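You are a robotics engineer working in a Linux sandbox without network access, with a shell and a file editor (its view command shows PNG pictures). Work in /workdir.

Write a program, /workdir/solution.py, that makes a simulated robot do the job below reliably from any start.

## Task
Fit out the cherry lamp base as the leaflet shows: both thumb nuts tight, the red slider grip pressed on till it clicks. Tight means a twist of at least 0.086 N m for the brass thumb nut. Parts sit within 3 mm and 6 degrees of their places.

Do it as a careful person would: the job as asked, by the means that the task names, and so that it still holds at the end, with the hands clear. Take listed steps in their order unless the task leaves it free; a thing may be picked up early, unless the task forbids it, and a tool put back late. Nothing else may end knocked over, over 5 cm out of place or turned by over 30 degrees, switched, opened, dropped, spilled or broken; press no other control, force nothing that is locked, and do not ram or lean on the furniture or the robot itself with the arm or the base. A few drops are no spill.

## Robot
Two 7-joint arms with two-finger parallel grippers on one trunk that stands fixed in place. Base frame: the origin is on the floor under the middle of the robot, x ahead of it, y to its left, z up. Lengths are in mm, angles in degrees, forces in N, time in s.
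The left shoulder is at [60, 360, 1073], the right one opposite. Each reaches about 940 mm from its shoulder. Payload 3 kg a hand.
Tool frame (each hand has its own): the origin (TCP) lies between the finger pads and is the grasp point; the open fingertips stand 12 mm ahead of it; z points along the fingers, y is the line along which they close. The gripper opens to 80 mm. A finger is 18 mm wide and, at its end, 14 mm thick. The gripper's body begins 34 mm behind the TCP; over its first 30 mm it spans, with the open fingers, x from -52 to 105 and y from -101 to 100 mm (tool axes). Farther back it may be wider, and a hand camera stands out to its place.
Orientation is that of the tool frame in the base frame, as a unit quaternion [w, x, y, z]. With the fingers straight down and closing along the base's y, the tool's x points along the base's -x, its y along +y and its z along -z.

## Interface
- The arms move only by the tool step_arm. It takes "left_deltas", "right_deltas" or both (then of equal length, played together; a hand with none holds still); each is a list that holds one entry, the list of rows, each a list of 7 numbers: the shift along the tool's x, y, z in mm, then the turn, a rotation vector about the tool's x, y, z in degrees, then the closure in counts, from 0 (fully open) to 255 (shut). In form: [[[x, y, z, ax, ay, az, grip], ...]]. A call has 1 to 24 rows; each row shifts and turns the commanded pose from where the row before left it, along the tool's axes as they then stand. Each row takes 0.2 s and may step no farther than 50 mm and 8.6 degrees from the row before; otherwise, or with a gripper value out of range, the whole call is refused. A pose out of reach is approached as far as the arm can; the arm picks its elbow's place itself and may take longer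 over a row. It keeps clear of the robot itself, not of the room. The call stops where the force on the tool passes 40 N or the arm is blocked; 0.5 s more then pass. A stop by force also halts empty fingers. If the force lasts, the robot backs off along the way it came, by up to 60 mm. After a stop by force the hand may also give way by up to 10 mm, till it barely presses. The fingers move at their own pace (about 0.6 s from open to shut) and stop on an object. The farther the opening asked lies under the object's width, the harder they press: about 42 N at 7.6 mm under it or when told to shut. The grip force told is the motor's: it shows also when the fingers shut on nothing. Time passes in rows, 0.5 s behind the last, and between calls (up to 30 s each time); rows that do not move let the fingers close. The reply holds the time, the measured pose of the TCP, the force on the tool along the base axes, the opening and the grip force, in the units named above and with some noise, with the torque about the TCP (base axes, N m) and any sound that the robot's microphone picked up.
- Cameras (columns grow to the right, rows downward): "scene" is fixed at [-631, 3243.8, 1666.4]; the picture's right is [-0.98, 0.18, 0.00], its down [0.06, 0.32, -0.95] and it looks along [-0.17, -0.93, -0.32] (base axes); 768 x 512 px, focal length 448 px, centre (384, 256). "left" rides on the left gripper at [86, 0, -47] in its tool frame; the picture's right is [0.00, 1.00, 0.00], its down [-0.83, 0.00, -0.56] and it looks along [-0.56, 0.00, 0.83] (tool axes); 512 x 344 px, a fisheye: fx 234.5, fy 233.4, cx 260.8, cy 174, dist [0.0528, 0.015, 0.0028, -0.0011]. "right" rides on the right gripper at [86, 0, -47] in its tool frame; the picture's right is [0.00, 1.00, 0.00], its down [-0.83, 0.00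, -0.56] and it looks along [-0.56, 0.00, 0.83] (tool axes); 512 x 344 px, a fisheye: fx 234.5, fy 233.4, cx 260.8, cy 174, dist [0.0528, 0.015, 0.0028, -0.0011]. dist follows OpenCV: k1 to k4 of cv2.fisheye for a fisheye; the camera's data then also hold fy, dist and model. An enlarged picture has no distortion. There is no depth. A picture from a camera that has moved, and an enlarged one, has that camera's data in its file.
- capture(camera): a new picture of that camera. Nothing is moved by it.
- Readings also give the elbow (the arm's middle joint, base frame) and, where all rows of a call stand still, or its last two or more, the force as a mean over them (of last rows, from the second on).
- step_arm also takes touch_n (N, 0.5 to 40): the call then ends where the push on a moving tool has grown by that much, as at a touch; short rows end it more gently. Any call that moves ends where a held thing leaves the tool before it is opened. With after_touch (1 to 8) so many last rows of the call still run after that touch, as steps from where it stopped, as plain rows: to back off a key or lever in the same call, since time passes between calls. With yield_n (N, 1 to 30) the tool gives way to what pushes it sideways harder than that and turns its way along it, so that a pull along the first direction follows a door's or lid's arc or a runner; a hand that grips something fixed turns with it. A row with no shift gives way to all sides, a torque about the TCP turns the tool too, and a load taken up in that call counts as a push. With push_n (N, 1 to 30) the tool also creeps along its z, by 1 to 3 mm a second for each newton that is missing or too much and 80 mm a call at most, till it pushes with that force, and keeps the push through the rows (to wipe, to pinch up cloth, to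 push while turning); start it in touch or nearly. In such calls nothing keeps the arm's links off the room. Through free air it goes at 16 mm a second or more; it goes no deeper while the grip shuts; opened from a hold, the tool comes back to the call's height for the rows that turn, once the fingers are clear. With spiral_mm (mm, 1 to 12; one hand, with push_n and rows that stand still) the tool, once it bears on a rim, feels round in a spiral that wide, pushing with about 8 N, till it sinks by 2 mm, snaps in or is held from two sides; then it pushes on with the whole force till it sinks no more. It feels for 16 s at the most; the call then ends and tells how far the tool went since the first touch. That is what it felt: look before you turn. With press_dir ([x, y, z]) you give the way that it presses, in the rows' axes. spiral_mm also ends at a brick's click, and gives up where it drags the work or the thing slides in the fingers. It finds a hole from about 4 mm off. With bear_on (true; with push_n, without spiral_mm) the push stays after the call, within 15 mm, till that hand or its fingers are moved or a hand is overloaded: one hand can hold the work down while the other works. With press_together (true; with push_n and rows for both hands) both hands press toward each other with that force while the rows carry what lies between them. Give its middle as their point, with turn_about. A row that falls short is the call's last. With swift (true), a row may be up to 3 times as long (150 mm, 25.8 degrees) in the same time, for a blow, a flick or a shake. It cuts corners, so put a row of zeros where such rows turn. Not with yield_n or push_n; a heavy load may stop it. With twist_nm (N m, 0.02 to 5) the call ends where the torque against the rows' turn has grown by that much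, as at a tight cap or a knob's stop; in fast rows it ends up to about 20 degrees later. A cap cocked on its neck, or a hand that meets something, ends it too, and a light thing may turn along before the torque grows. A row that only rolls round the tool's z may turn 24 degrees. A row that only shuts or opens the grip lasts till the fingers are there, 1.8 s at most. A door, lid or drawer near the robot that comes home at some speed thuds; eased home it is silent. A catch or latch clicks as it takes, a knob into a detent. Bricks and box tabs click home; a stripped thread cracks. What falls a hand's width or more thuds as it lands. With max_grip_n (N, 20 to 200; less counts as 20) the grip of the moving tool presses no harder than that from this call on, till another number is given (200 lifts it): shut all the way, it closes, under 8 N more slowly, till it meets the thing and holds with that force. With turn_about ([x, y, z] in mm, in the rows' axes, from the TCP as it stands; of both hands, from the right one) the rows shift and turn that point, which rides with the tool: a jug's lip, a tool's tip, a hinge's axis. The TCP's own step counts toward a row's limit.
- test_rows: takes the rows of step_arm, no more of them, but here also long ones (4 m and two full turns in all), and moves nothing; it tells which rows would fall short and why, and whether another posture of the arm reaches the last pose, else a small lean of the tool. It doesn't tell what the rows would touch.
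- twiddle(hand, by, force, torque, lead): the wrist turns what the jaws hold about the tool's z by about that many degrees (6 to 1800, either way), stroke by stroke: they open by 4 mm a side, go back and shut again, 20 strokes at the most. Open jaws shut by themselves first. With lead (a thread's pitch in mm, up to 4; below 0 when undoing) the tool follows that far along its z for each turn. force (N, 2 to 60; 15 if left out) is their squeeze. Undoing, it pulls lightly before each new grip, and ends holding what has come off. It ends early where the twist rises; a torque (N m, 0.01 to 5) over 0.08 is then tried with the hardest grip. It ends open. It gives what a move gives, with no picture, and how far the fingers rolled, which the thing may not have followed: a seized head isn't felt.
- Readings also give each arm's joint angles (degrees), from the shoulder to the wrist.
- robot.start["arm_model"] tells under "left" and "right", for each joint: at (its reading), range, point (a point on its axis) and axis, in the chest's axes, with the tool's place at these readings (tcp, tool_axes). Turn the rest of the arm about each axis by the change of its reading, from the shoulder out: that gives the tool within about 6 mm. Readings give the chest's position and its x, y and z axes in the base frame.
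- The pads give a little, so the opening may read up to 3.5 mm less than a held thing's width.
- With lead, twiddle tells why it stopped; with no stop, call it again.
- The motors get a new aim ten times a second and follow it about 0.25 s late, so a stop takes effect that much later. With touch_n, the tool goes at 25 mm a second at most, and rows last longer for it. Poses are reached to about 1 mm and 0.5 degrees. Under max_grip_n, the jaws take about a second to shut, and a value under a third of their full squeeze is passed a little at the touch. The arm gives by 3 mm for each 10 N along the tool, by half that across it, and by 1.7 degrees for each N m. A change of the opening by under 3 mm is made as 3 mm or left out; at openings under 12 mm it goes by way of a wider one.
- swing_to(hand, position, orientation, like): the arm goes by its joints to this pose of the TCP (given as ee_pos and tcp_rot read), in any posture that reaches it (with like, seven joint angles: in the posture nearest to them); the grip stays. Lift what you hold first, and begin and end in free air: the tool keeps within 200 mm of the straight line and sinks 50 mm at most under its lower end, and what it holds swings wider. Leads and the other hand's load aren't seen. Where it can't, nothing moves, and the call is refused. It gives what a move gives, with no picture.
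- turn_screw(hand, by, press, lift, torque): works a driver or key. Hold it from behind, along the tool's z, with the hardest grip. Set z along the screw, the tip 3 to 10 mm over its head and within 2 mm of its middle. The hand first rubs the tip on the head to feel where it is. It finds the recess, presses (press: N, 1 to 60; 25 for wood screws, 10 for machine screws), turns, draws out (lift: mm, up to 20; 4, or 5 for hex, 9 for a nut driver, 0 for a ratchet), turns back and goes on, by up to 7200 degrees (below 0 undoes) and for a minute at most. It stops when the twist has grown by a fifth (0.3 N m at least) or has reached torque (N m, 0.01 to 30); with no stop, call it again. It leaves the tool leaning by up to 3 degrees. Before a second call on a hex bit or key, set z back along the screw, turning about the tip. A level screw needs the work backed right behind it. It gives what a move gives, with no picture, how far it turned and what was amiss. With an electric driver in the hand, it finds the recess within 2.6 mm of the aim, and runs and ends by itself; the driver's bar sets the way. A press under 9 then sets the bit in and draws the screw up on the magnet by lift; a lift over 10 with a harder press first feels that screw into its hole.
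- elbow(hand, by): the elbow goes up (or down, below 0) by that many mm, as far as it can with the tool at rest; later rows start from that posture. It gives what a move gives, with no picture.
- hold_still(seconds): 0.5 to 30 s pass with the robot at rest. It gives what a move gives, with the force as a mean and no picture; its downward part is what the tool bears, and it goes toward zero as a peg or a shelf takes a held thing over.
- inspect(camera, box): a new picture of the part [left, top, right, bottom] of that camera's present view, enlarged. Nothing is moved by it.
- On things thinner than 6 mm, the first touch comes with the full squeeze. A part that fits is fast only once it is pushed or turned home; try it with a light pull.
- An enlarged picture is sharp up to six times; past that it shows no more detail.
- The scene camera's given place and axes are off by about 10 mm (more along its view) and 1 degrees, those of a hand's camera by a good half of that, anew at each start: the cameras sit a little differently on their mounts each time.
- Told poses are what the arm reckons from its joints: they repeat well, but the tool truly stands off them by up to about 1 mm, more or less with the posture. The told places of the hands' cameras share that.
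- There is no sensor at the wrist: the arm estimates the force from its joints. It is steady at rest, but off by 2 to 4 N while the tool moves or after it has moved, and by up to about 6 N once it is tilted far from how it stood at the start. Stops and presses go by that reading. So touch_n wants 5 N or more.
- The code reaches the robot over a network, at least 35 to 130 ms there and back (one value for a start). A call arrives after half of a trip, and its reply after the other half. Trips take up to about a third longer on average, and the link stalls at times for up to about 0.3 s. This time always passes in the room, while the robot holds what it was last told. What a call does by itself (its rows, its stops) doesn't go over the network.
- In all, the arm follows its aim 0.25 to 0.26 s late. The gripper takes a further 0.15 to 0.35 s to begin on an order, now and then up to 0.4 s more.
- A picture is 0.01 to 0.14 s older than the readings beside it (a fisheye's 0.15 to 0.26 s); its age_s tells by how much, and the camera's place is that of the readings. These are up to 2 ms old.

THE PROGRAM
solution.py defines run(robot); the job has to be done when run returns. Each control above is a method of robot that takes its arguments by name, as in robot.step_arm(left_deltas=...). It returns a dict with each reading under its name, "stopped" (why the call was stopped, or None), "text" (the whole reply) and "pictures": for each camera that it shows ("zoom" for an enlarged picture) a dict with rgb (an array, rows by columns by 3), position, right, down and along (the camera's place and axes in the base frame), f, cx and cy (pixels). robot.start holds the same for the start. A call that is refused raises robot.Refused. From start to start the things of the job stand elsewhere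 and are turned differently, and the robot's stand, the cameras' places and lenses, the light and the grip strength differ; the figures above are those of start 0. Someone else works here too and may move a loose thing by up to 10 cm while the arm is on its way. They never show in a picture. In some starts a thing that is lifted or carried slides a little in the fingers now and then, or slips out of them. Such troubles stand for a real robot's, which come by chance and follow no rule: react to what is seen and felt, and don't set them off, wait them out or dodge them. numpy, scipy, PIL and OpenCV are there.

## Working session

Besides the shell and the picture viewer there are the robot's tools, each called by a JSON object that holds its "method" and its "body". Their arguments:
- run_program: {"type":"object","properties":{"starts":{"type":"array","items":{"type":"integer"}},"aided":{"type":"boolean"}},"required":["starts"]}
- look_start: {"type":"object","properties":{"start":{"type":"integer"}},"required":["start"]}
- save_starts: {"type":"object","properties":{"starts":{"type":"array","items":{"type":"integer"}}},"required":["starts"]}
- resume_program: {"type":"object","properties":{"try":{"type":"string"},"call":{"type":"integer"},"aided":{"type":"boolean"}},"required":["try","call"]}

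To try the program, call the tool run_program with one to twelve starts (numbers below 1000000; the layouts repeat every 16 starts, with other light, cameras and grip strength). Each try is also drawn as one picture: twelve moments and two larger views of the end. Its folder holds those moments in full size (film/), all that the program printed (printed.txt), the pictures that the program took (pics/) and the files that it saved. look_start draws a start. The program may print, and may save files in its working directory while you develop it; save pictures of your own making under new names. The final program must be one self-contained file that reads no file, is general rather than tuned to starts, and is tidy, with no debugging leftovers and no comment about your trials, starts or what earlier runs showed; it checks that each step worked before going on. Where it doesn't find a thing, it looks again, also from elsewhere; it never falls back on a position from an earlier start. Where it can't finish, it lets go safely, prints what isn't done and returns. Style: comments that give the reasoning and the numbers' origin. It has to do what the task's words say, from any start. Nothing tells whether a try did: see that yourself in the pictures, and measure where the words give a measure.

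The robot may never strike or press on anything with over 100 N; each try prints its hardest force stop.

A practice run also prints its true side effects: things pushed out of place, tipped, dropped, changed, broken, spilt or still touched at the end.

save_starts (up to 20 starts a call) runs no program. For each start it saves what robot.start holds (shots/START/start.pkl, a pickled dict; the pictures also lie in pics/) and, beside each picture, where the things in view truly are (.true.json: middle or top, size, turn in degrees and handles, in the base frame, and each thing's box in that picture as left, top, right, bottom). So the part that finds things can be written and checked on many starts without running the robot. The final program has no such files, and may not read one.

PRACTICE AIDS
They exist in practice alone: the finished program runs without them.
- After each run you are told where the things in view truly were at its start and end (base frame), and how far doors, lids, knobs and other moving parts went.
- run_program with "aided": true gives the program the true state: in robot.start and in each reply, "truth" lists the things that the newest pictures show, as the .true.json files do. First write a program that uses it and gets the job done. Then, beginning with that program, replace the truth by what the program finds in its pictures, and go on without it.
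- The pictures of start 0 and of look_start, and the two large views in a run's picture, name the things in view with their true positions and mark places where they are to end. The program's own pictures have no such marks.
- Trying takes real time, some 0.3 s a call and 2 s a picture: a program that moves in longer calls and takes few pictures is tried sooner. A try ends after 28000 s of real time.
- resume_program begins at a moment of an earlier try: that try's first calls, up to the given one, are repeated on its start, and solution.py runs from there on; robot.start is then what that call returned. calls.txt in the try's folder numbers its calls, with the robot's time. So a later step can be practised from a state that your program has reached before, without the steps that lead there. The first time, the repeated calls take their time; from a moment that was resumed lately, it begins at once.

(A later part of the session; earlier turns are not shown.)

```bash
mkdir -p /workdir/dev; cd /workdir; cat > dev/lib0.py <<'EOF'
import numpy as np, cv2, pickle
from scipy.spatial.transform import Rotation as Rot

def quat_R(q): return Rot.from_quat([q[1],q[2],q[3],q[0]]).as_matrix()
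def R_quat(R):
    x,y,z,w=Rot.from_matrix(R).as_quat(); return [float(w),float(x),float(y),float(z)]
def Rz(a): return Rot.from_euler('z',a,degrees=True).as_matrix()
def Ry(a): return Rot.from_euler('y',a,degrees=True).as_matrix()
def Rx(a): return Rot.from_euler('x',a,degrees=True).as_matrix()
DOWN=np.diag([-1.,1,-1])
CAM_P=np.array([86,0,-47.])
class Bot:
    def __init__(s,robot):
        s.r=robot; s.last=robot.start; s.grip={'left':0,'right':0}
    def pose(s,h): return np.array(s.last[h+'_ee_pos'],float),quat_R(s.last[h+'_tcp_rot'])
    def call(s,name,**k):
        o=getattr(s.r,name)(**k)
        if 'left_ee_pos' in o: s.last=o
        return o
    def move(s,h,p,R=None,step=45,astep=8,**k):
        p0,R0=s.pose(h)
        if R is None: R=R0
        p=np.array(p,float)
        rv=Rot.from_matrix(R0.T@R).as_rotvec(degrees=True)
        n=int(max(1,np.ceil(np.linalg.norm(p-p0)/step),np.ceil(np.linalg.norm(rv)/astep)))
        rows=[];Rc=R0
        for i in range(n):
            rows.append([*map(float,Rc.T@(p-p0)/n),*map(float,rv/n),s.grip[h]])
            Rc=Rc@Rot.from_rotvec(rv/n,degrees=True).as_matrix()
        for i in range(0,n,24):
            o=s.call('step_arm',**{h+'_deltas':[rows[i:i+24]]},**k)
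            if o['stopped']: break
        return o
EOF
cat > dev/look1.py <<'EOF'
def run(robot):
    b=Bot(robot)
    # camera looks 34 deg back toward tool -x
    R=Ry(-25)@DOWN
    o=b.move('right',[720,-190,1020],R); print(o['text']); print(o.keys(), o['pictures'].keys())
    o=robot.capture(camera='right'); print(o['text']); print(o.keys())
    for box in ([100,40,260,150],[250,40,410,150],[100,130,260,240],[250,130,410,240]):
        o=robot.inspect(camera='right',box=box); print(o['text']); print({k:(v if k!='rgb' else v.shape) for k,v in o['pictures']['zoom'].items()})
    R=Ry(30)@DOWN
    o=b.move('right',[700,-190,1000],R); print(o['text'])
    o=robot.capture(camera='right')
    o=robot.inspect(camera='right',box=[156,100,356,240])
EOF
cat dev/lib0.py dev/look1.py > solution.py
```

```text
(no output)
```

{"method": "run_program", "body": {"starts": [0]}}

```text
start 0: the program ran to its end; ended at 6 s after 9 calls; force stops 0; side effects: none; picture: runs/003_start0/film.png
truly, at the start (base frame, mm): cherry lamp base middle [742.0, -187.0, 785.0], turned -95.0 degrees; pocket liner middle [785.0, 135.0, 753.0], turned 161.0 degrees; dimmer module middle [673.0, 109.0, 760.0], turned 5.0 degrees; dimmer insert middle [632.0, 46.0, 745.0], turned 11.0 degrees; stepped switch plate middle [790.0, -407.0, 756.0], turned -2.0 degrees; pierced dome middle [568.0, -483.0, 758.0], turned -151.0 degrees; brass thumb nut middle [695.0, 16.0, 745.0], turned 157.0 degrees; brass thumb nut middle [543.0, -110.0, 745.0], turned -111.0 degrees; slider grip middle [609.0, -392.0, 746.0], turned -12.0 degrees
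truly, at the end (base frame, mm): cherry lamp base middle [742.0, -187.0, 785.0], turned -95.0 degrees; pocket liner middle [785.0, 135.0, 753.0], turned 161.0 degrees; dimmer module middle [673.0, 109.0, 760.0], turned 5.0 degrees; dimmer insert middle [632.0, 46.0, 745.0], turned 11.0 degrees; stepped switch plate middle [790.0, -407.0, 756.0], turned -2.0 degrees; pierced dome middle [568.0, -483.0, 758.0], turned -151.0 degrees; brass thumb nut middle [695.0, 16.0, 745.0], turned 157.0 degrees; brass thumb nut middle [543.0, -110.0, 745.0], turned -111.0 degrees; slider grip middle [609.0, -392.0, 746.0], turned -12.0 degrees; leaflet middle [998.0, -254.0, 873.0], turned -97.0 degrees; dusting brush middle [662.0, 160.0, 775.0], turned -90.0 degrees
, 1.0, 0.0], [0.0001, 0.0, 1.0]]
dict_keys(['stopped', 'text', 'clock', 'left_ee_pos', 'left_tcp_rot', 'left_force', 'left_ft_torque', 'left_grip_width', 'left_grasp_force', 'left_joint angles', 'left_elbow', 'right_ee_pos', 'right_tcp_rot', 'right_force', 'right_ft_torque', 'right_grip_width', 'right_grasp_force', 'right_joint angles', 'right_elbow', "right joints allow a turn about the tool's z of", 'chest position', 'chest axes', 'pictures']) dict_keys([])
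taken
dict_keys(['stopped', 'text', 'taken', 'pictures'])
2.49 times; it has an f, cx and cy of its own
{'position': array([ 621.9, -192.1, 1027.8]), 'right': array([ 0.0015,  1.    , -0.0017]), 'down': array([5.134e-01, 7.000e-04, 8.581e-01]), 'along': array([ 0.8581, -0.0022, -0.5134]), 'f': 584.2, 'cx': 513.9, 'cy': 501.1, 'age_s': 0.207, 'rgb': (512, 512, 3)}
2.57 times; it has an f, cx and cy of its own
{'position': array([ 621.9, -192.1, 1027.8]), 'right': array([ 0.0015,  1.    , -0.0018]), 'down': array([5.134e-01, 8.000e-04, 8.581e-01]), 'along': array([ 0.8581, -0.0022, -0.5134]), 'f': 603.4, 'cx': 30.3, 'cy': 504.2, 'age_s': 0.2, 'rgb': (512, 512, 3)}
2.71 times; it has an f, cx and cy of its own
{'position': array([ 622. , -192. , 1027.8]), 'right': array([ 0.0015,  1.    , -0.0018]), 'down': array([5.134e-01, 8.000e-04, 8.581e-01]), 'along': array([ 0.8581, -0.0022, -0.5134]), 'f': 635.4, 'cx': 514.1, 'cy': 219.4, 'age_s': 0.217, 'rgb': (512, 512, 3)}
2.79 times; it has an f, cx and cy of its own
{'position': array([ 622. , -192. , 1027.8]), 'right': array([ 0.0014,  1.    , -0.0018]), 'down': array([0.5134, 0.0009, 0.8581]), 'along': array([ 0.8581, -0.0021, -0.5134]), 'f': 654.7, 'cx': 30.5, 'cy': 219.2, 'age_s': 0.22, 'rgb': (512, 512, 3)}
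clock: 6.2
left_ee_pos: [427.3, 563.9, 1071.6]
left_tcp_rot: [0.001, 0.0, 1.0, 0.0]
left_force: [0.4, 1.2, -0.9]
left_ft_torque: [-0.06, 0.21, 0.04]
left_grip_width: 80.1
left_grasp_force: 0.0
left_joint angles: [-29.1, -22.2, 0.1, 141.8, 0.1, 60.3, -29.1]
left_elbow: [22.9, 339.0, 1397.0]
right_ee_pos: [700.3, -188.8, 999.2]
right_tcp_rot: [-0.257, -0.001, 0.966, 0.001]
right_force: [-0.4, -0.6, 1.1]
right_ft_torque: [-0.01, 0.0, -0.17]
right_grip_width: 80.1
right_grasp_force: 0.1
right_joint angles: [6.2, 49.5, 12.3, 52.7, -1.0, 107.2, 16.5]
right_elbow: [348.8, -310.8, 1217.1]
right joints allow a turn about the tool's z of: [110.0, -240.0]
chest position: [0.0, -0.1, 1073.1]
chest axes: [[1.0, 0.0, -0.0001], [0.0, 1.0, 0.0], [0.0001, 0.0, 1.0]]
```

```bash
cd /workdir; ls -R runs/003_start0; cat runs/003_start0/calls.txt; cat runs/003_start0/pics/*zoom*.json | head -c 600
```

```text
runs/003_start0:
calls.txt
film
film.png
pics
printed.txt
solution.py

runs/003_start0/film:
00_0s.png
01_0s.png
02_0s.png
03_6s.png
04_6s.png
05_6s.png
06_6s.png
07_6s.png
08_6s.png
09_6s.png
10_6s.png
11_6s.png

runs/003_start0/pics:
000_left.json
000_left.png
000_right.json
000_right.png
000_scene.json
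000_scene.png
002_right.json
002_right.png
003_zoom.json
003_zoom.png
004_zoom.json
004_zoom.png
005_zoom.json
005_zoom.png
006_zoom.json
006_zoom.png
009_right.json
009_right.png
010_zoom.json
010_zoom.png
1 3.2 s step_arm
2 3.2 s capture
3 3.3 s inspect
4 3.3 s inspect
5 3.4 s inspect
6 3.5 s inspect
7 6.2 s step_arm
8 6.2 s capture
9 6.2 s inspect
{"position": [621.9, -192.1, 1027.8], "right": [0.0015, 1.0, -0.0017], "down": [0.5134, 0.0007, 0.8581], "along": [0.8581, -0.0022, -0.5134], "f": 584.2, "cx": 513.9, "cy": 501.1, "age_s": 0.207}{"position": [621.9, -192.1, 1027.8], "right": [0.0015, 1.0, -0.0018], "down": [0.5134, 0.0008, 0.8581], "along": [0.8581, -0.0022, -0.5134], "f": 603.4, "cx": 30.3, "cy": 504.2, "age_s": 0.2}{"position": [622.0, -192.0, 1027.8], "right": [0.0015, 1.0, -0.0018], "down": [0.5134, 0.0008, 0.8581], "along": [0.8581, -0.0022, -0.5134], "f": 635.4, "cx": 514.1, "cy": 219.4, "age_s": 0.217}{"position": [622.
```

View /workdir/runs/003_start0/film.png

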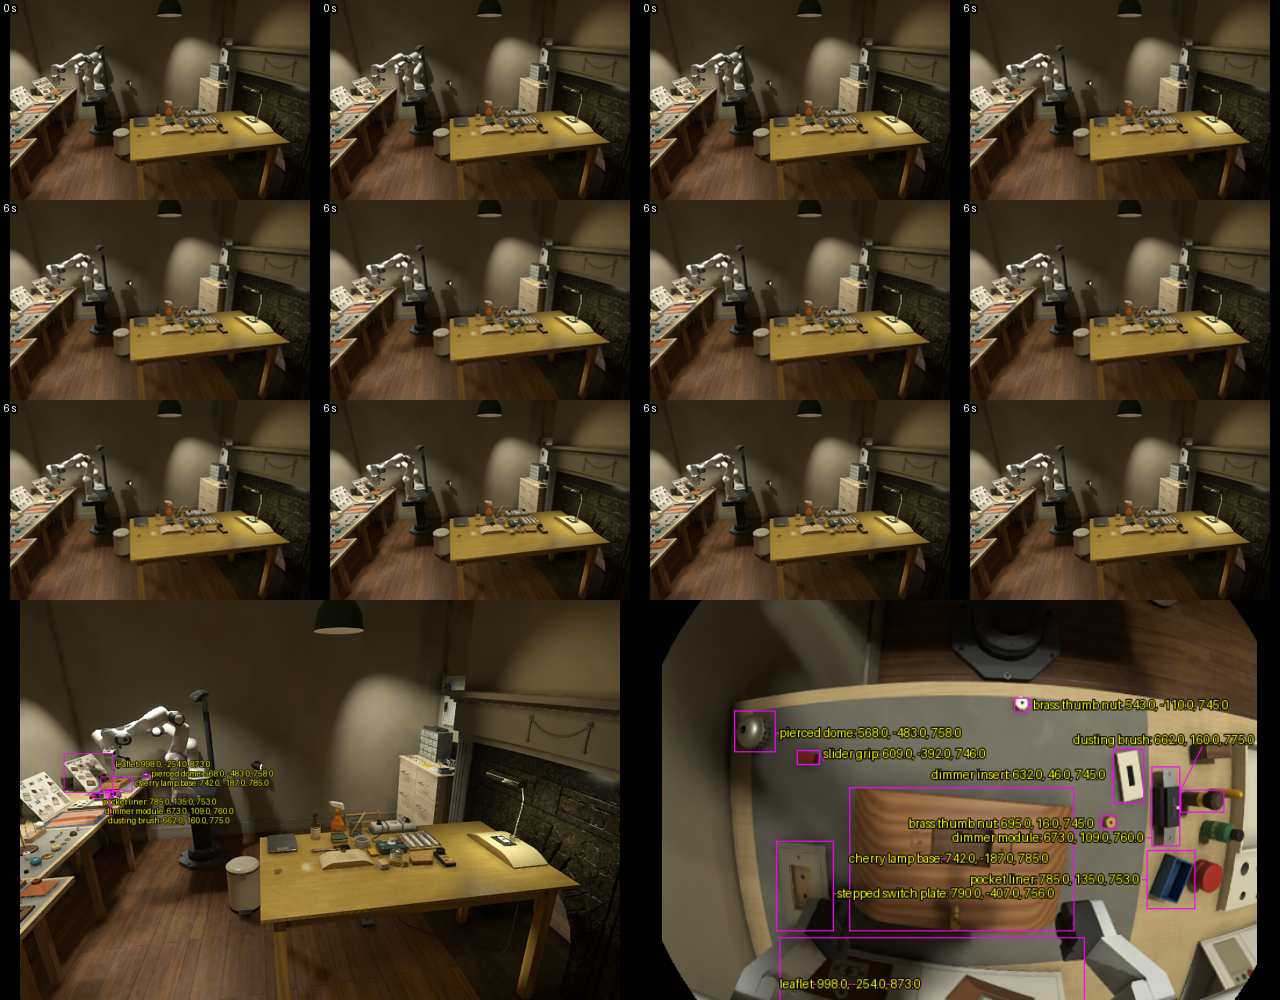

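```bash
cd /workdir; python3 -c "
import cv2,numpy as np
P='runs/003_start0/pics/'
a=[cv2.imread(P+f'00{i}_zoom.png')[::-1,::-1] for i in (3,4,5,6)]
cv2.imwrite('dev/v.png',np.vstack([np.hstack([a[3],a[2]]),np.hstack([a[1],a[0]])]))
a=[cv2.resize(cv2.imread(P+f)[::-1,::-1],None,fx=2,fy=2,interpolation=cv2.INTER_CUBIC) for f in ('002_right.png','009_right.png')]
cv2.imwrite('dev/v2.png',np.vstack(a))
"
```

```text
(no output)
```

View /workdir/dev/v.png

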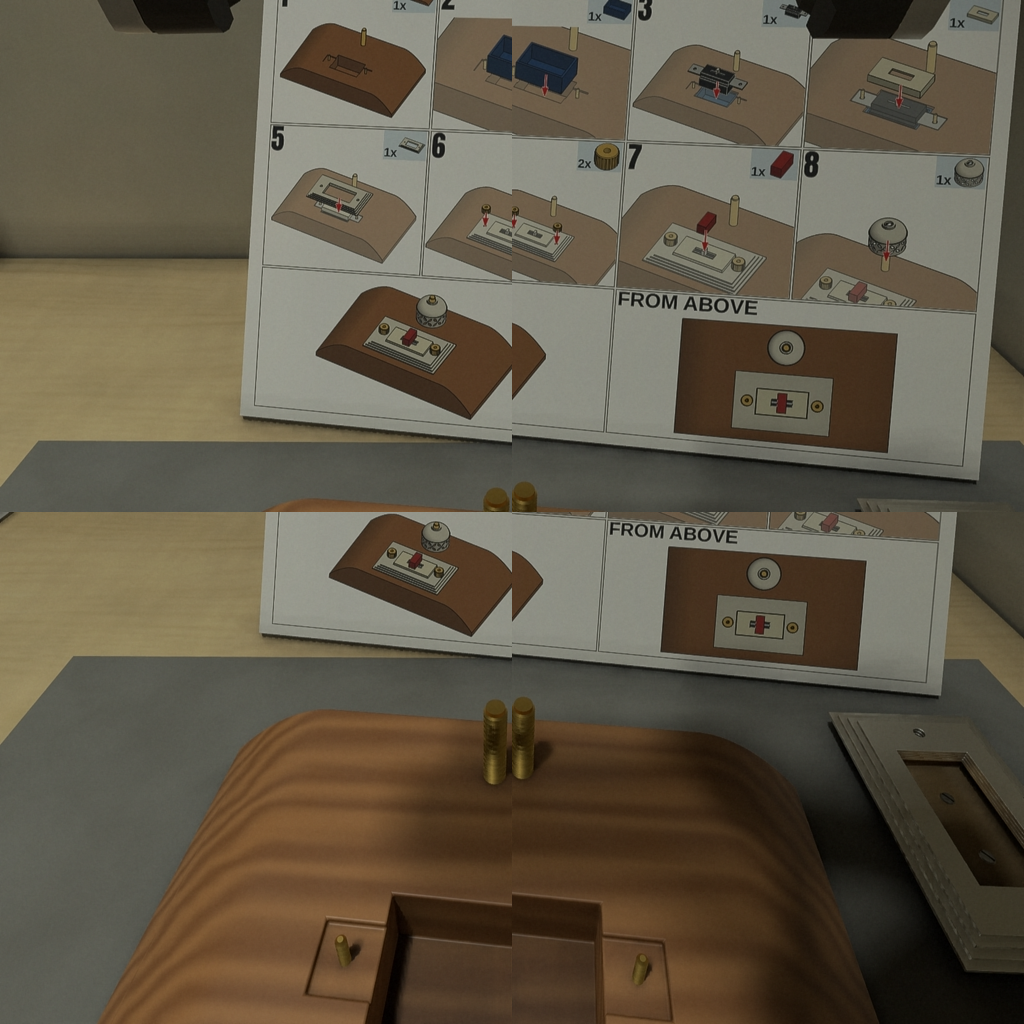

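View /workdir/dev/v2.png

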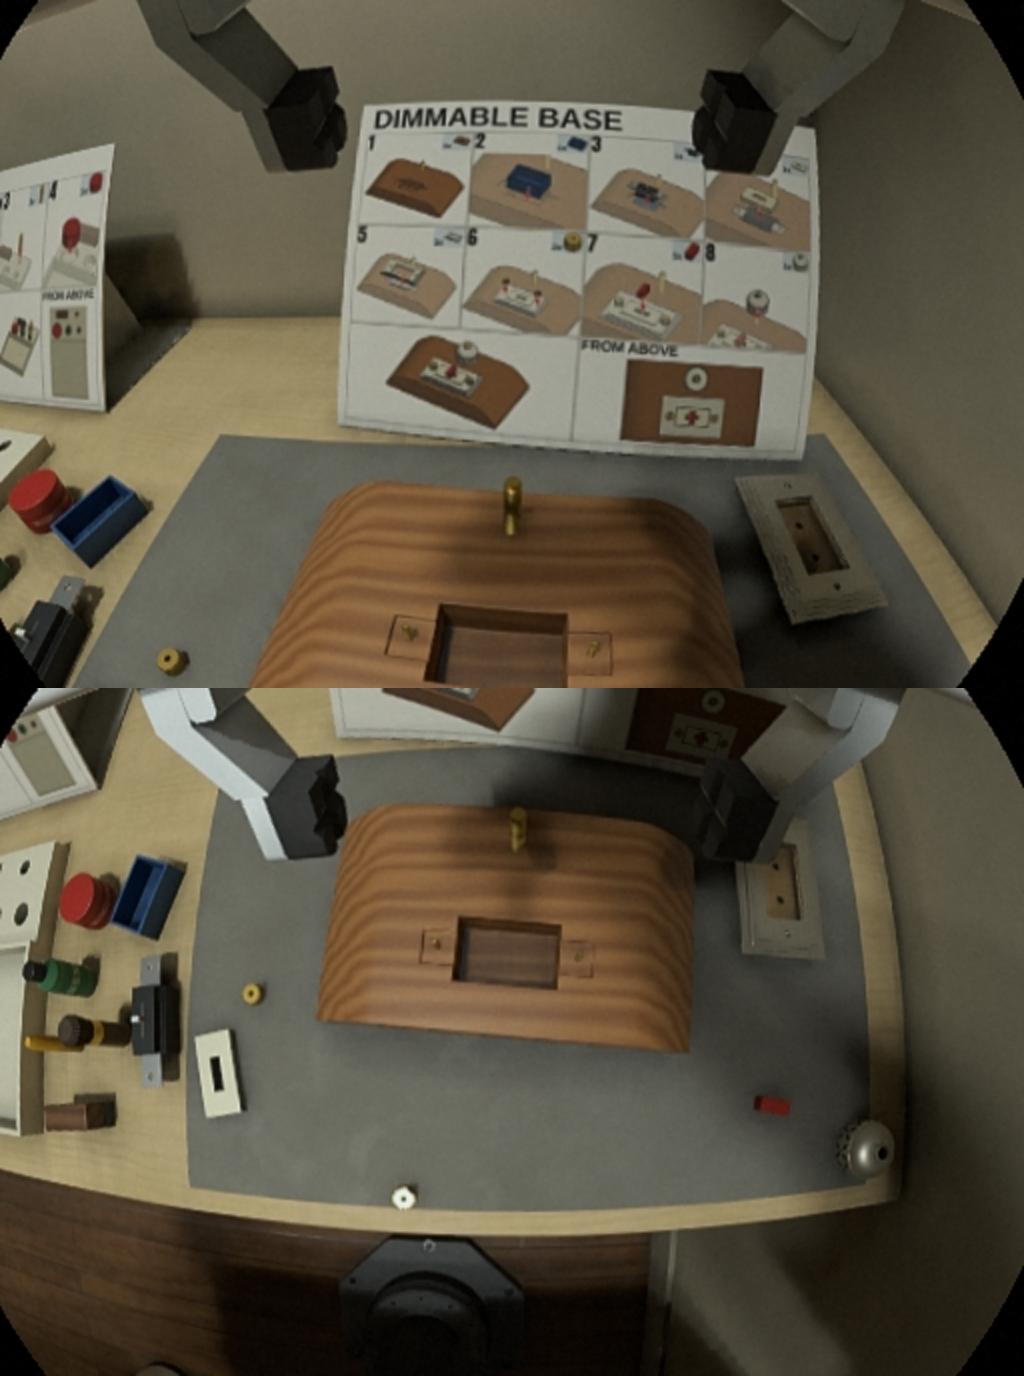

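```bash
cd /workdir; cat >> dev/lib0.py <<'EOF'
CAM_R=np.array([[0,-0.8259,-0.5637],[1,0,0],[0,-0.5637,0.8259]]) # columns right, down, along in tool axes
def cam_pose(target,dist,az,el):
    """tool pose so that camera looks at target from dist; az= heading of the view, el= tilt from straight down"""
    R=Rz(az)@Ry(34.3-el)@DOWN
    along=R@CAM_R[:,2]
    c=np.array(target)-along*dist
    return c-R@CAM_P,R
def fish_proj(pic,P):
    d=np.atleast_2d(P)-pic['position']
    x,y,z=d@pic['right'],d@pic['down'],d@pic['along']
    r=np.hypot(x,y)+1e-9; th=np.arctan2(r,z); k=pic['dist']
    td=th*(1+k[0]*th**2+k[1]*th**4+k[2]*th**6+k[3]*th**8)
    return np.c_[pic['f']*td*x/r+pic['cx'],pic['fy']*td*y/r+pic['cy']]
EOF
cat > dev/look2.py <<'EOF'
def run(robot):
    b=Bot(robot)
    print(robot.start['truth'])
    shots={}
    def look(name,h,t,dist,az,el,half):
        p,R=cam_pose(t,dist,az,el)
        o=b.move(h,p,R); 
        o=b.call('hold_still',seconds=0.5)
        print(name,p.round(),b.pose(h)[0],o['stopped'])
        pic=robot.capture(camera=h)['pictures'][h]
        u,v=fish_proj(pic,np.array(t,float))[0]
        z=robot.inspect(camera=h,box=[int(u-half),int(v-half),int(u+half),int(v+half)])['pictures']['zoom']
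        shots[name]=(pic,z)
    for i,(y,z) in enumerate([(-100,930),(-200,930),(-300,930),(-400,930)]):
        look(f'leaf{i}','right',[1010-0.12*(-254-y),y,z-10],300,0,70,60)
    b.move('right',[600,-200,1050],DOWN)
    look('base_top','right',[725,-186,800],230,0,0,75)
    look('base_obl','right',[725,-186,800],230,0,45,75)
    b.move('right',[600,-300,1050],DOWN)
    look('plate_top','right',[790,-407,756],230,0,0,75)
    look('plate_obl','right',[790,-407,756],230,0,45,70)
    look('plate_obl2','right',[790,-407,756],230,-60,50,70)
    b.move('right',[600,-400,1000],DOWN)
    look('dome_top','right',[568,-483,758],190,0,0,43)
    look('dome_obl','right',[568,-483,758],190,0,55,43)
    look('grip_top','right',[609,-392,746],170,0,0,43)
    look('grip_obl','right',[609,-392,746],170,0,55,43)
    look('nut_top','right',[543,-110,746],170,0,0,43)
    look('nut_obl','right',[543,-110,746],170,0,55,43)
    b.move('right',[450,-400,1050],DOWN)
    b.move('left',[550,200,1050],DOWN)
    look('mod_top','left',[673,109,760],220,0,0,70)
    look('mod_obl','left',[673,109,760],220,0,45,70)
    look('mod_obl2','left',[673,109,760],220,70,45,70)
    look('lin_top','left',[785,135,753],220,0,0,50)
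    look('lin_obl','left',[785,135,753],220,0,45,50)
    look('ins_top','left',[632,46,745],200,0,0,50)
    look('ins_obl','left',[632,46,745],200,0,55,50)
    pickle.dump(shots,open('shots.pkl','wb'))
EOF
cat dev/lib0.py dev/look2.py > solution.py
```

```text
(no output)
```

{"method": "run_program", "body": {"starts": [0], "aided": true}}

```text
start 0: the program ran to its end; ended at 80 s after 93 calls; force stops 2, the hardest at 40 N; side effects: none; picture: runs/004_start0/film.png
truly, at the start (base frame, mm): cherry lamp base middle [742.0, -187.0, 785.0], turned -95.0 degrees; pocket liner middle [785.0, 135.0, 753.0], turned 161.0 degrees; dimmer module middle [673.0, 109.0, 760.0], turned 5.0 degrees; dimmer insert middle [632.0, 46.0, 745.0], turned 11.0 degrees; stepped switch plate middle [790.0, -407.0, 756.0], turned -2.0 degrees; pierced dome middle [568.0, -483.0, 758.0], turned -151.0 degrees; brass thumb nut middle [695.0, 16.0, 745.0], turned 157.0 degrees; brass thumb nut middle [543.0, -110.0, 745.0], turned -111.0 degrees; slider grip middle [609.0, -392.0, 746.0], turned -12.0 degrees
truly, at the end (base frame, mm): cherry lamp base middle [742.0, -187.0, 785.0], turned -95.0 degrees; pocket liner middle [785.0, 135.0, 753.0], turned 161.0 degrees; dimmer module middle [673.0, 109.0, 760.0], turned 5.0 degrees; dimmer insert middle [632.0, 46.0, 745.0], turned 11.0 degrees; stepped switch plate middle [790.0, -407.0, 756.0], turned -2.0 degrees; pierced dome middle [568.0, -483.0, 758.0], turned -151.0 degrees; brass thumb nut middle [695.0, 16.0, 745.0], turned 157.0 degrees; brass thumb nut middle [543.0, -110.0, 745.0], turned -111.0 degrees; slider grip middle [670.0, -416.0, 746.0], turned -3.0 degrees; dusting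 brush middle [662.0, 160.0, 775.0], turned -90.0 degrees; sealed polish flask middle [712.0, 215.0, 776.0], turned -90.0 degrees; filler wax stick middle [652.0, 220.0, 771.0], turned -90.0 degrees; small buffing block middle [587.0, 200.0, 758.0], turned -84.0 degrees; sealed wax pot middle [787.0, 210.0, 757.0], turned -90.0 degrees; care caddy middle [711.0, 375.0, 755.0], turned -90.0 degrees; leaflet middle [998.0, -254.0, 873.0], turned -97.0 degrees
[{'name': 'cherry lamp base', 'centre': [742.0, -187.0, 785.0], 'size': [280.0, 160.0, 90.0], 'yaw': -95.0, 'tilt': 0, 'foot_top_z': [740.0, 830.0]}, {'name': 'pocket liner', 'centre': [785.0, 135.0, 753.0], 'size': [67.0, 43.0, 27.0], 'yaw': 161.0, 'tilt': 0, 'foot_top_z': [740.0, 767.0]}, {'name': 'dimmer module', 'centre': [673.0, 109.0, 760.0], 'size': [110.0, 33.0, 40.0], 'yaw': 5.0, 'tilt': 0, 'foot_top_z': [740.0, 780.0]}, {'name': 'dimmer insert', 'centre': [632.0, 46.0, 745.0], 'size': [67.0, 35.0, 10.0], 'yaw': 11.0, 'tilt': 0, 'foot_top_z': [740.0, 750.0]}, {'name': 'stepped switch plate', 'centre': [790.0, -407.0, 756.0], 'size': [128.0, 79.0, 8.0], 'yaw': -2.0, 'tilt': 0, 'foot_top_z': [752.0, 760.0]}, {'name': 'pierced dome', 'centre': [568.0, -483.0, 758.0], 'size': [47.0, 47.0, 37.0], 'yaw': -151.0, 'tilt': 0, 'foot_top_z': [740.0, 777.0]}, {'name': 'brass thumb nut', 'centre': [695.0, 16.0, 745.0], 'size': [16.0, 15.0, 11.0], 'yaw': 157.0, 'tilt': 0, 'foot_top_z': [740.0, 751.0]}, {'name': 'brass thumb nut', 'centre': [543.0, -110.0, 745.0], 'size': [16.0, 15.0, 11.0], 'yaw': -111.0, 'tilt': 0, 'foot_top_z': [740.0, 751.0]}, {'name': 'slider grip', 'centre': [609.0, -392.0, 746.0], 'size': [12.0, 27.0, 13.0], 'yaw': -12.0, 'tilt': 0, 'foot_top_z': [740.0, 753.0]}]
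leaf0 [ 844. -100. 1035.] [ 843.2 -100.3 1034.2] None
leaf1 [ 832. -200. 1035.] [ 832.6 -200.2 1034.6] None
leaf2 [ 820. -300. 1035.] [ 820.2 -299.9 1034.4] None
leaf3 [ 808. -400. 1035.] [ 808.4 -400.4 1034.3] None
base_top [ 769. -186.  943.] [ 734.4 -188.8  963.4] None
base_obl [ 656. -186.  932.] [ 655.1 -185.9  932.4] None
plate_top [ 834. -407.  899.] [ 765.7 -377.3  940.9] None
plate_obl [ 721. -407.  888.] [ 720.5 -407.3  888.8] None
plate_obl2 [ 750. -337.  882.] [ 749.7 -336.6  881.3] None
dome_top [ 613. -483.  861.] [ 608.3 -450.1  915.2] None
dome_obl [ 509. -483.  853.] [ 574.3 -451.7  894.6] None
grip_top [ 654. -392.  829.] [ 653.2 -392.6  827.9] None
grip_obl [ 567. -392.  830.] [ 566.7 -391.9  830.2] None
nut_top [ 588. -110.  829.] [ 587.4 -110.1  828.7] None
nut_obl [ 501. -110.  830.] [ 501.5 -109.1  830.9] None
mod_top [718. 109. 893.] [704.7 115.1 903.2] None
mod_obl [611. 109. 885.] [611.  108.9 885.1] None
mod_obl2 [652.  50. 885.] [650.7  50.3 885.1] None
lin_top [830. 135. 886.] [759.  102.3 885.5] None
lin_obl [723. 135. 878.] [722.  135.1 878.5] None
ins_top [677.  46. 858.] [674.9  46.2 859. ] None
ins_obl [565.  46. 846.] [674.2  46.3 857.1] None
```

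```bash
cd /workdir; cat runs/004_start0/calls.txt | tr '\n' ';'; cat > dev/mont.py <<'EOF'
import cv2,numpy as np
def mont(imgs,cols,size=None,labels=None):
    out=[]
    for i,im in enumerate(imgs):
        im=np.ascontiguousarray(im)
        if im.ndim==2: im=cv2.cvtColor(im,cv2.COLOR_GRAY2BGR)
        if size: im=cv2.resize(im,size,interpolation=cv2.INTER_AREA if im.shape[1]>size[0] else cv2.INTER_CUBIC)
        if labels: cv2.putText(im,str(labels[i]),(4,14),0,0.45,(0,255,255),1)
        out.append(im)
    while len(out)%cols: out.append(np.zeros_like(out[0]))
    return np.vstack([np.hstack(out[i:i+cols]) for i in range(0,len(out),cols)])
EOF
cd dev; python3 -c "
import pickle,cv2
from mont import mont
s=pickle.load(open('../runs/004_start0/shots.pkl','rb'))
k=list(s)
f=lambda ks:mont([s[n][1]['rgb'][::-1,::-1,::-1] for n in ks],3 if len(ks)>4 else 2,None,ks)
cv2.imwrite('v.png',f(k[:4]));cv2.imwrite('v2.png',f(k[4:9]));cv2.imwrite('v3.png',f(k[9:15]));cv2.imwrite('v4.png',f(k[15:21]))
"
```

```text
1 3.0 s step_arm;2 4.1 s hold_still;3 4.1 s capture;4 4.2 s inspect;5 5.5 s step_arm;6 6.5 s hold_still;7 6.6 s capture;8 6.7 s inspect;9 8.0 s step_arm;10 9.0 s hold_still;11 9.1 s capture;12 9.1 s inspect;13 10.3 s step_arm;14 11.3 s hold_still;15 11.4 s capture;16 11.4 s inspect;17 13.4 s step_arm;18 15.6 s step_arm;19 16.7 s hold_still;20 16.7 s capture;21 16.8 s inspect;22 18.9 s step_arm;23 19.9 s hold_still;24 20.0 s capture;25 20.0 s inspect;26 21.4 s step_arm;27 23.6 s step_arm;28 24.6 s hold_still;29 24.7 s capture;30 24.8 s inspect;31 26.6 s step_arm;32 27.6 s hold_still;33 27.7 s capture;34 27.7 s inspect;35 29.9 s step_arm;36 30.9 s hold_still;37 31.0 s capture;38 31.1 s inspect;39 34.0 s step_arm;40 35.4 s step_arm;41 36.4 s hold_still;42 36.5 s capture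;43 36.6 s inspect;44 37.9 s step_arm;45 38.9 s hold_still;46 39.0 s capture;47 39.0 s inspect;48 40.6 s step_arm;49 41.6 s hold_still;50 41.7 s capture;51 41.7 s inspect;52 43.7 s step_arm;53 44.7 s hold_still;54 44.8 s capture;55 44.8 s inspect;56 46.8 s step_arm;57 47.8 s hold_still;58 47.9 s capture;59 48.0 s inspect;60 49.9 s step_arm;61 51.0 s hold_still;62 51.0 s capture;63 51.1 s inspect;64 54.2 s step_arm;65 56.6 s step_arm;66 59.0 s step_arm;67 60.0 s hold_still;68 60.1 s capture;69 60.1 s inspect;70 62.4 s step_arm;71 63.5 s hold_still;72 63.5 s capture;73 63.6 s inspect;74 66.0 s step_arm;75 67.0 s hold_still;76 67.1 s capture;77 67.1 s inspect;78 69.3 s step_arm;79 70.4 s hold_still;80 70.4 s capture;81 70.5 s inspect;82 72.4 s step_arm;83 73.4 s hold_still;84 73.5 s capture;85 73.5 s inspect;86 76.6 s step_arm;87 77.7 s hold_still;88 77.7 s capture;89 77.8 s inspect;90 78.6 s step_arm;91 79.7 s hold_still;92 79.7 s capture;93 79.8 s inspect;
```

View /workdir/dev/v.png

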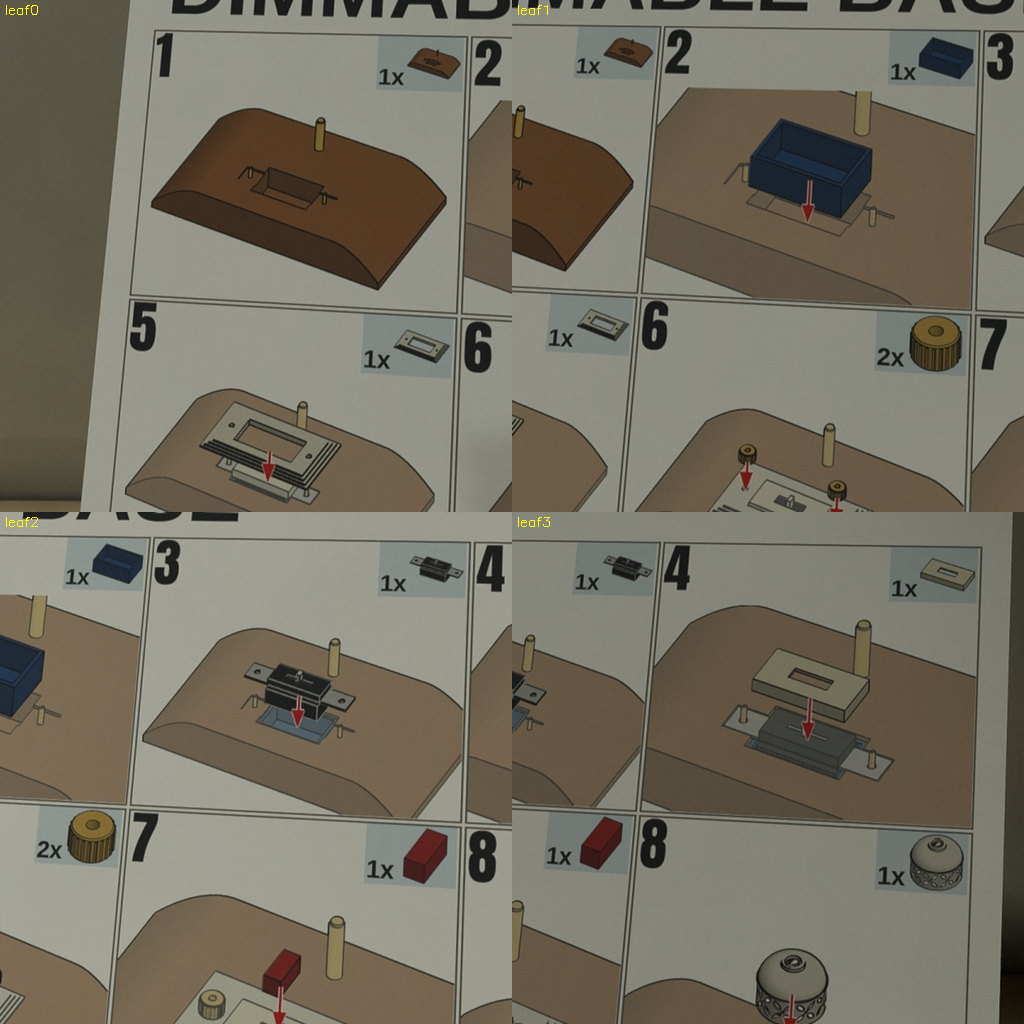

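View /workdir/dev/v2.png

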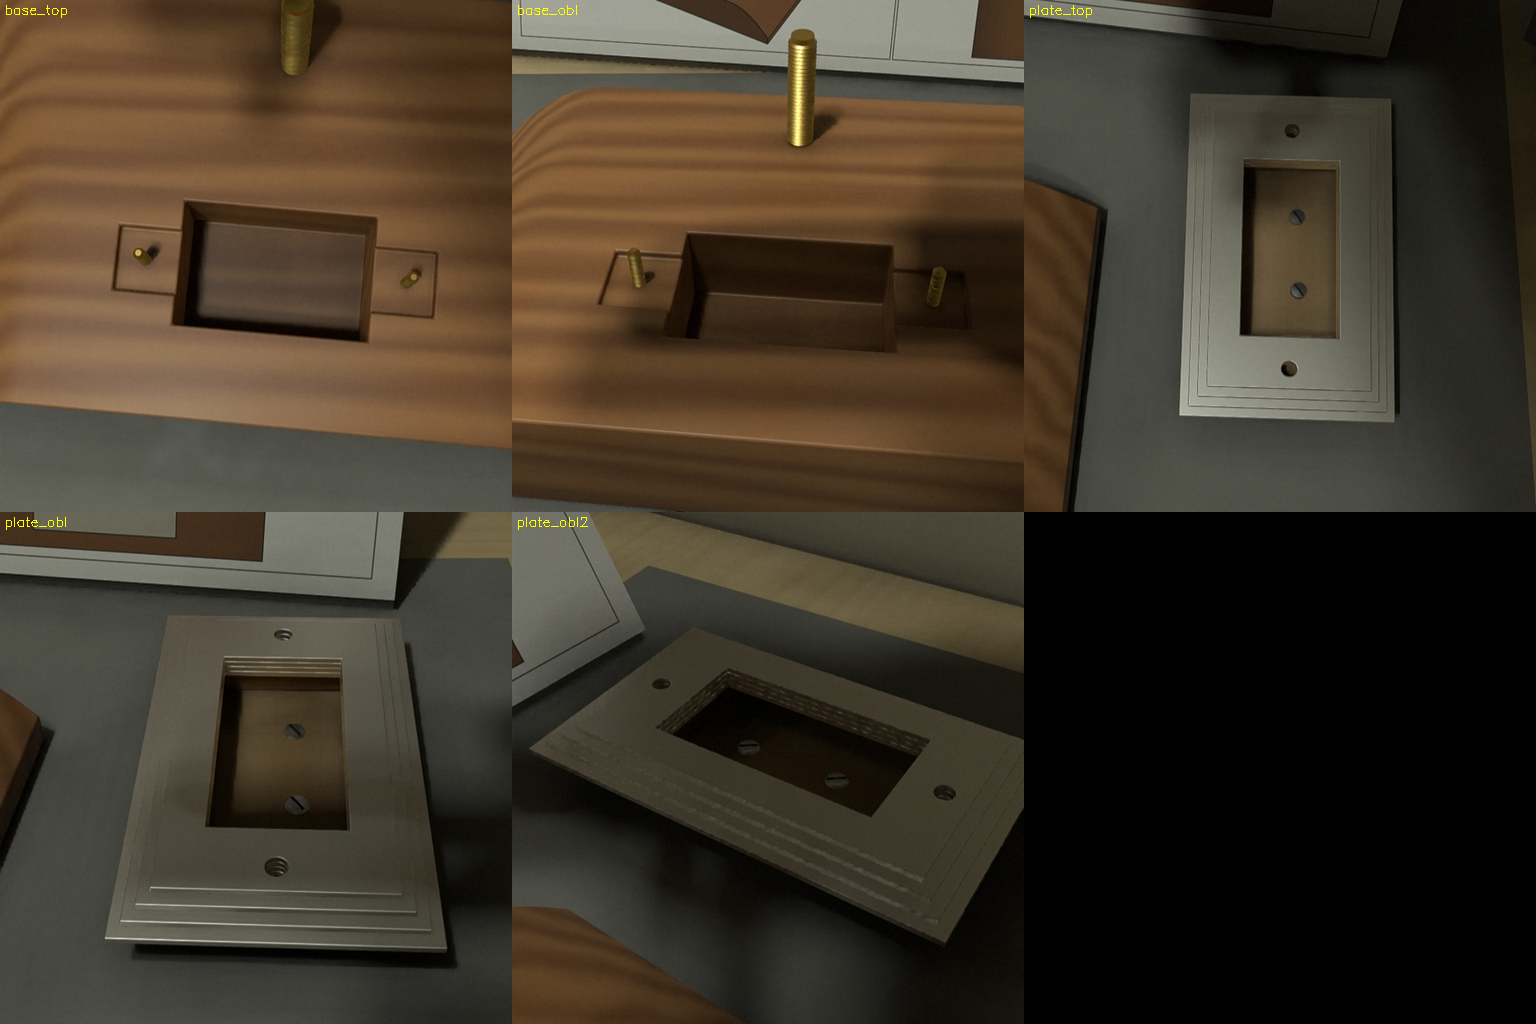

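View /workdir/dev/v3.png

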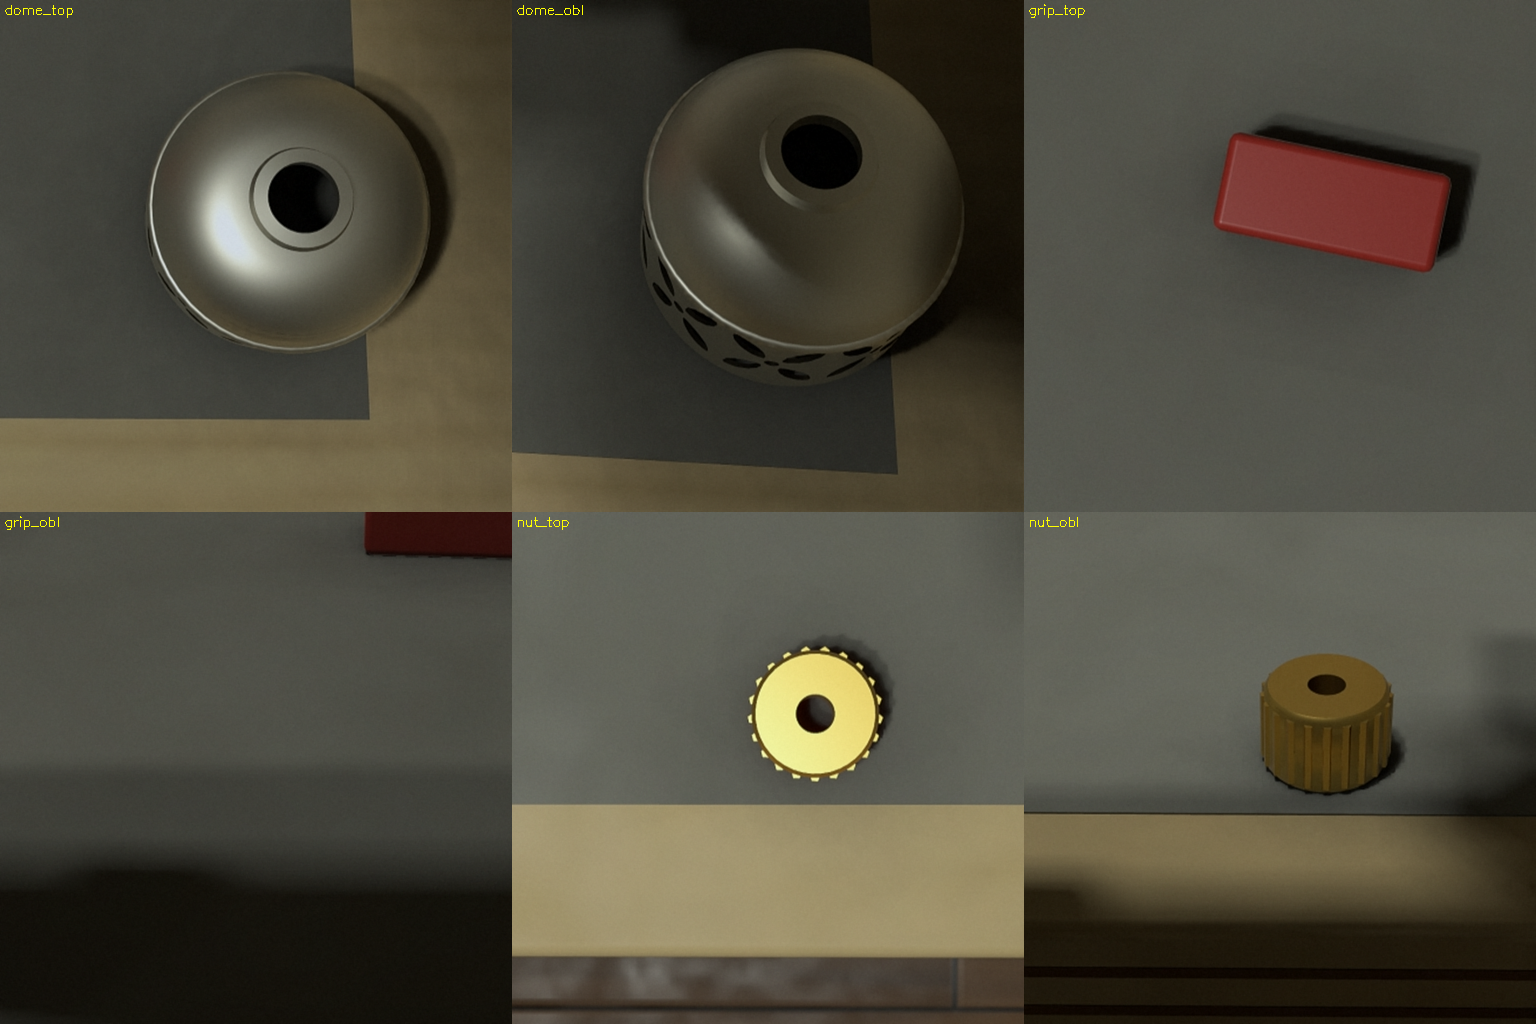

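View /workdir/dev/v4.png

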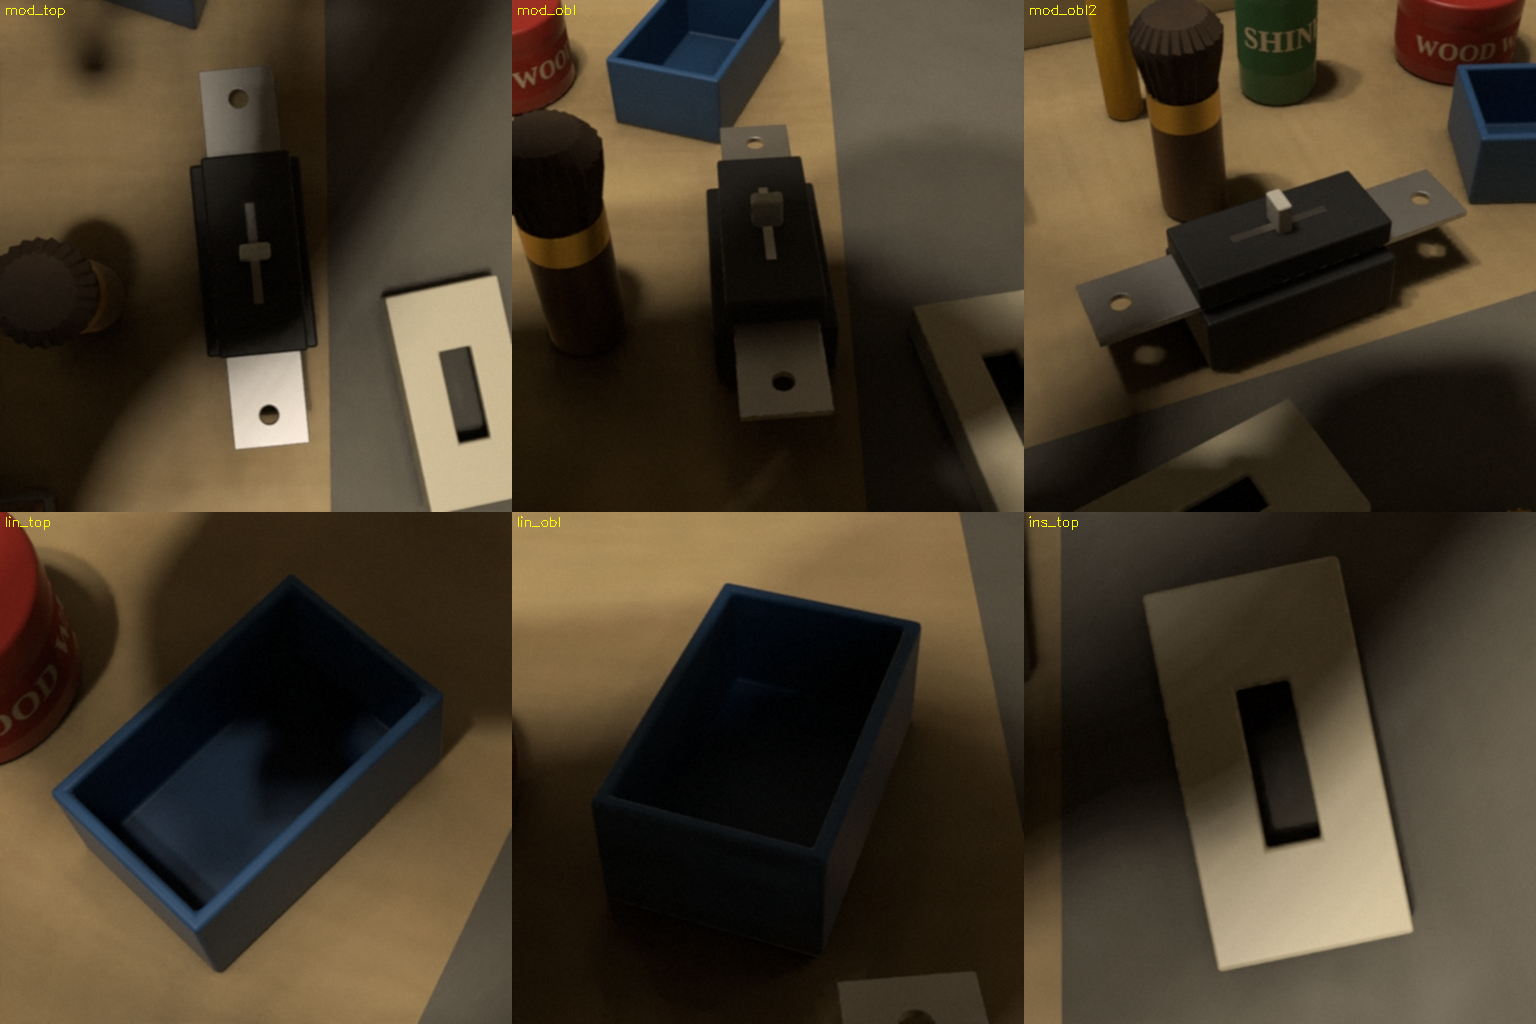

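```bash
cd /workdir; cat > dev/look3.py <<'EOF'
import time
def run(robot):
    b=Bot(robot)
    shots={}
    def look(name,h,t,dist,az,el,half):
        p,R=cam_pose(t,dist,az,el)
        o=b.move(h,p,R); 
        print(name,p.round(),b.pose(h)[0],o['stopped'])
        o=b.call('hold_still',seconds=0.5)
        snap(name,h,t,half)
    def snap(name,h,t,half):
        pic=robot.capture(camera=h)['pictures'][h]
        u,v=fish_proj(pic,np.array(t,float))[0]
        z=robot.inspect(camera=h,box=[int(u-half),int(v-half),int(u+half),int(v+half)])['pictures']['zoom']
        shots[name]=(pic,z,{k:v for k,v in b.last.items() if k!='pictures'})
    T=[480,-150,1000]
    o=b.move('right',T,DOWN); print(o['stopped'],b.pose('right')[0])
    t=[480,-150,1050]
    look('side0','left',t,400,-90,88,90)
    o=b.move('right',T,Rz(90)@DOWN); print(o['stopped'],b.pose('right')[0])
    b.call('hold_still',seconds=0.5)
    snap('side90','left',t,90)
    snap('side90z','left',[480,-150,1010],43)
    snap('own0','right',T,100)
    for g in (128,200,255):
        b.grip['right']=g
        o=b.call('step_arm',right_deltas=[[[0,0,0,0,0,0,g]]]); print(g,o['right_grip_width'],o['right_grasp_force'],o['clock'],b.pose('right')[0])
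        snap(f'side90_{g}','left',[480,-150,1010],43)
        snap(f'own{g}','right',T,60)
    o=b.move('right',T,DOWN); print(o['stopped'],b.pose('right')[0])
    b.call('hold_still',seconds=0.5)
    snap('side0z','left',[480,-150,1010],43)
    for i in range(4):
        o=b.call('step_arm',right_deltas=[[[0.3,0,0,0,0,0,255]]]); print(b.pose('right')[0],o['clock'])
    for i in range(4):
        o=b.call('step_arm',right_deltas=[[[0,0,0,0,0,0,255]]]); print(b.pose('right')[0],o['clock'])
    o=b.call('step_arm',right_deltas=[[[-40,0,0,0,0,0,255]]]); print(b.pose('right')[0],o['clock'])
    for i in range(4):
        o=b.call('step_arm',right_deltas=[[[0,0,0,0,0,0,255]]]); print(b.pose('right')[0],o['clock'])
    o=robot.test_rows(right_deltas=[[[-400,0,200,0,0,0,255]]]); print(o)
    o=robot.test_rows(right_deltas=[[[-200,0,200,0,0,0,255]]]); print(o)
    pickle.dump(shots,open('shots.pkl','wb'))
EOF
cat dev/lib0.py dev/look3.py > solution.py
```

```text
(no output)
```

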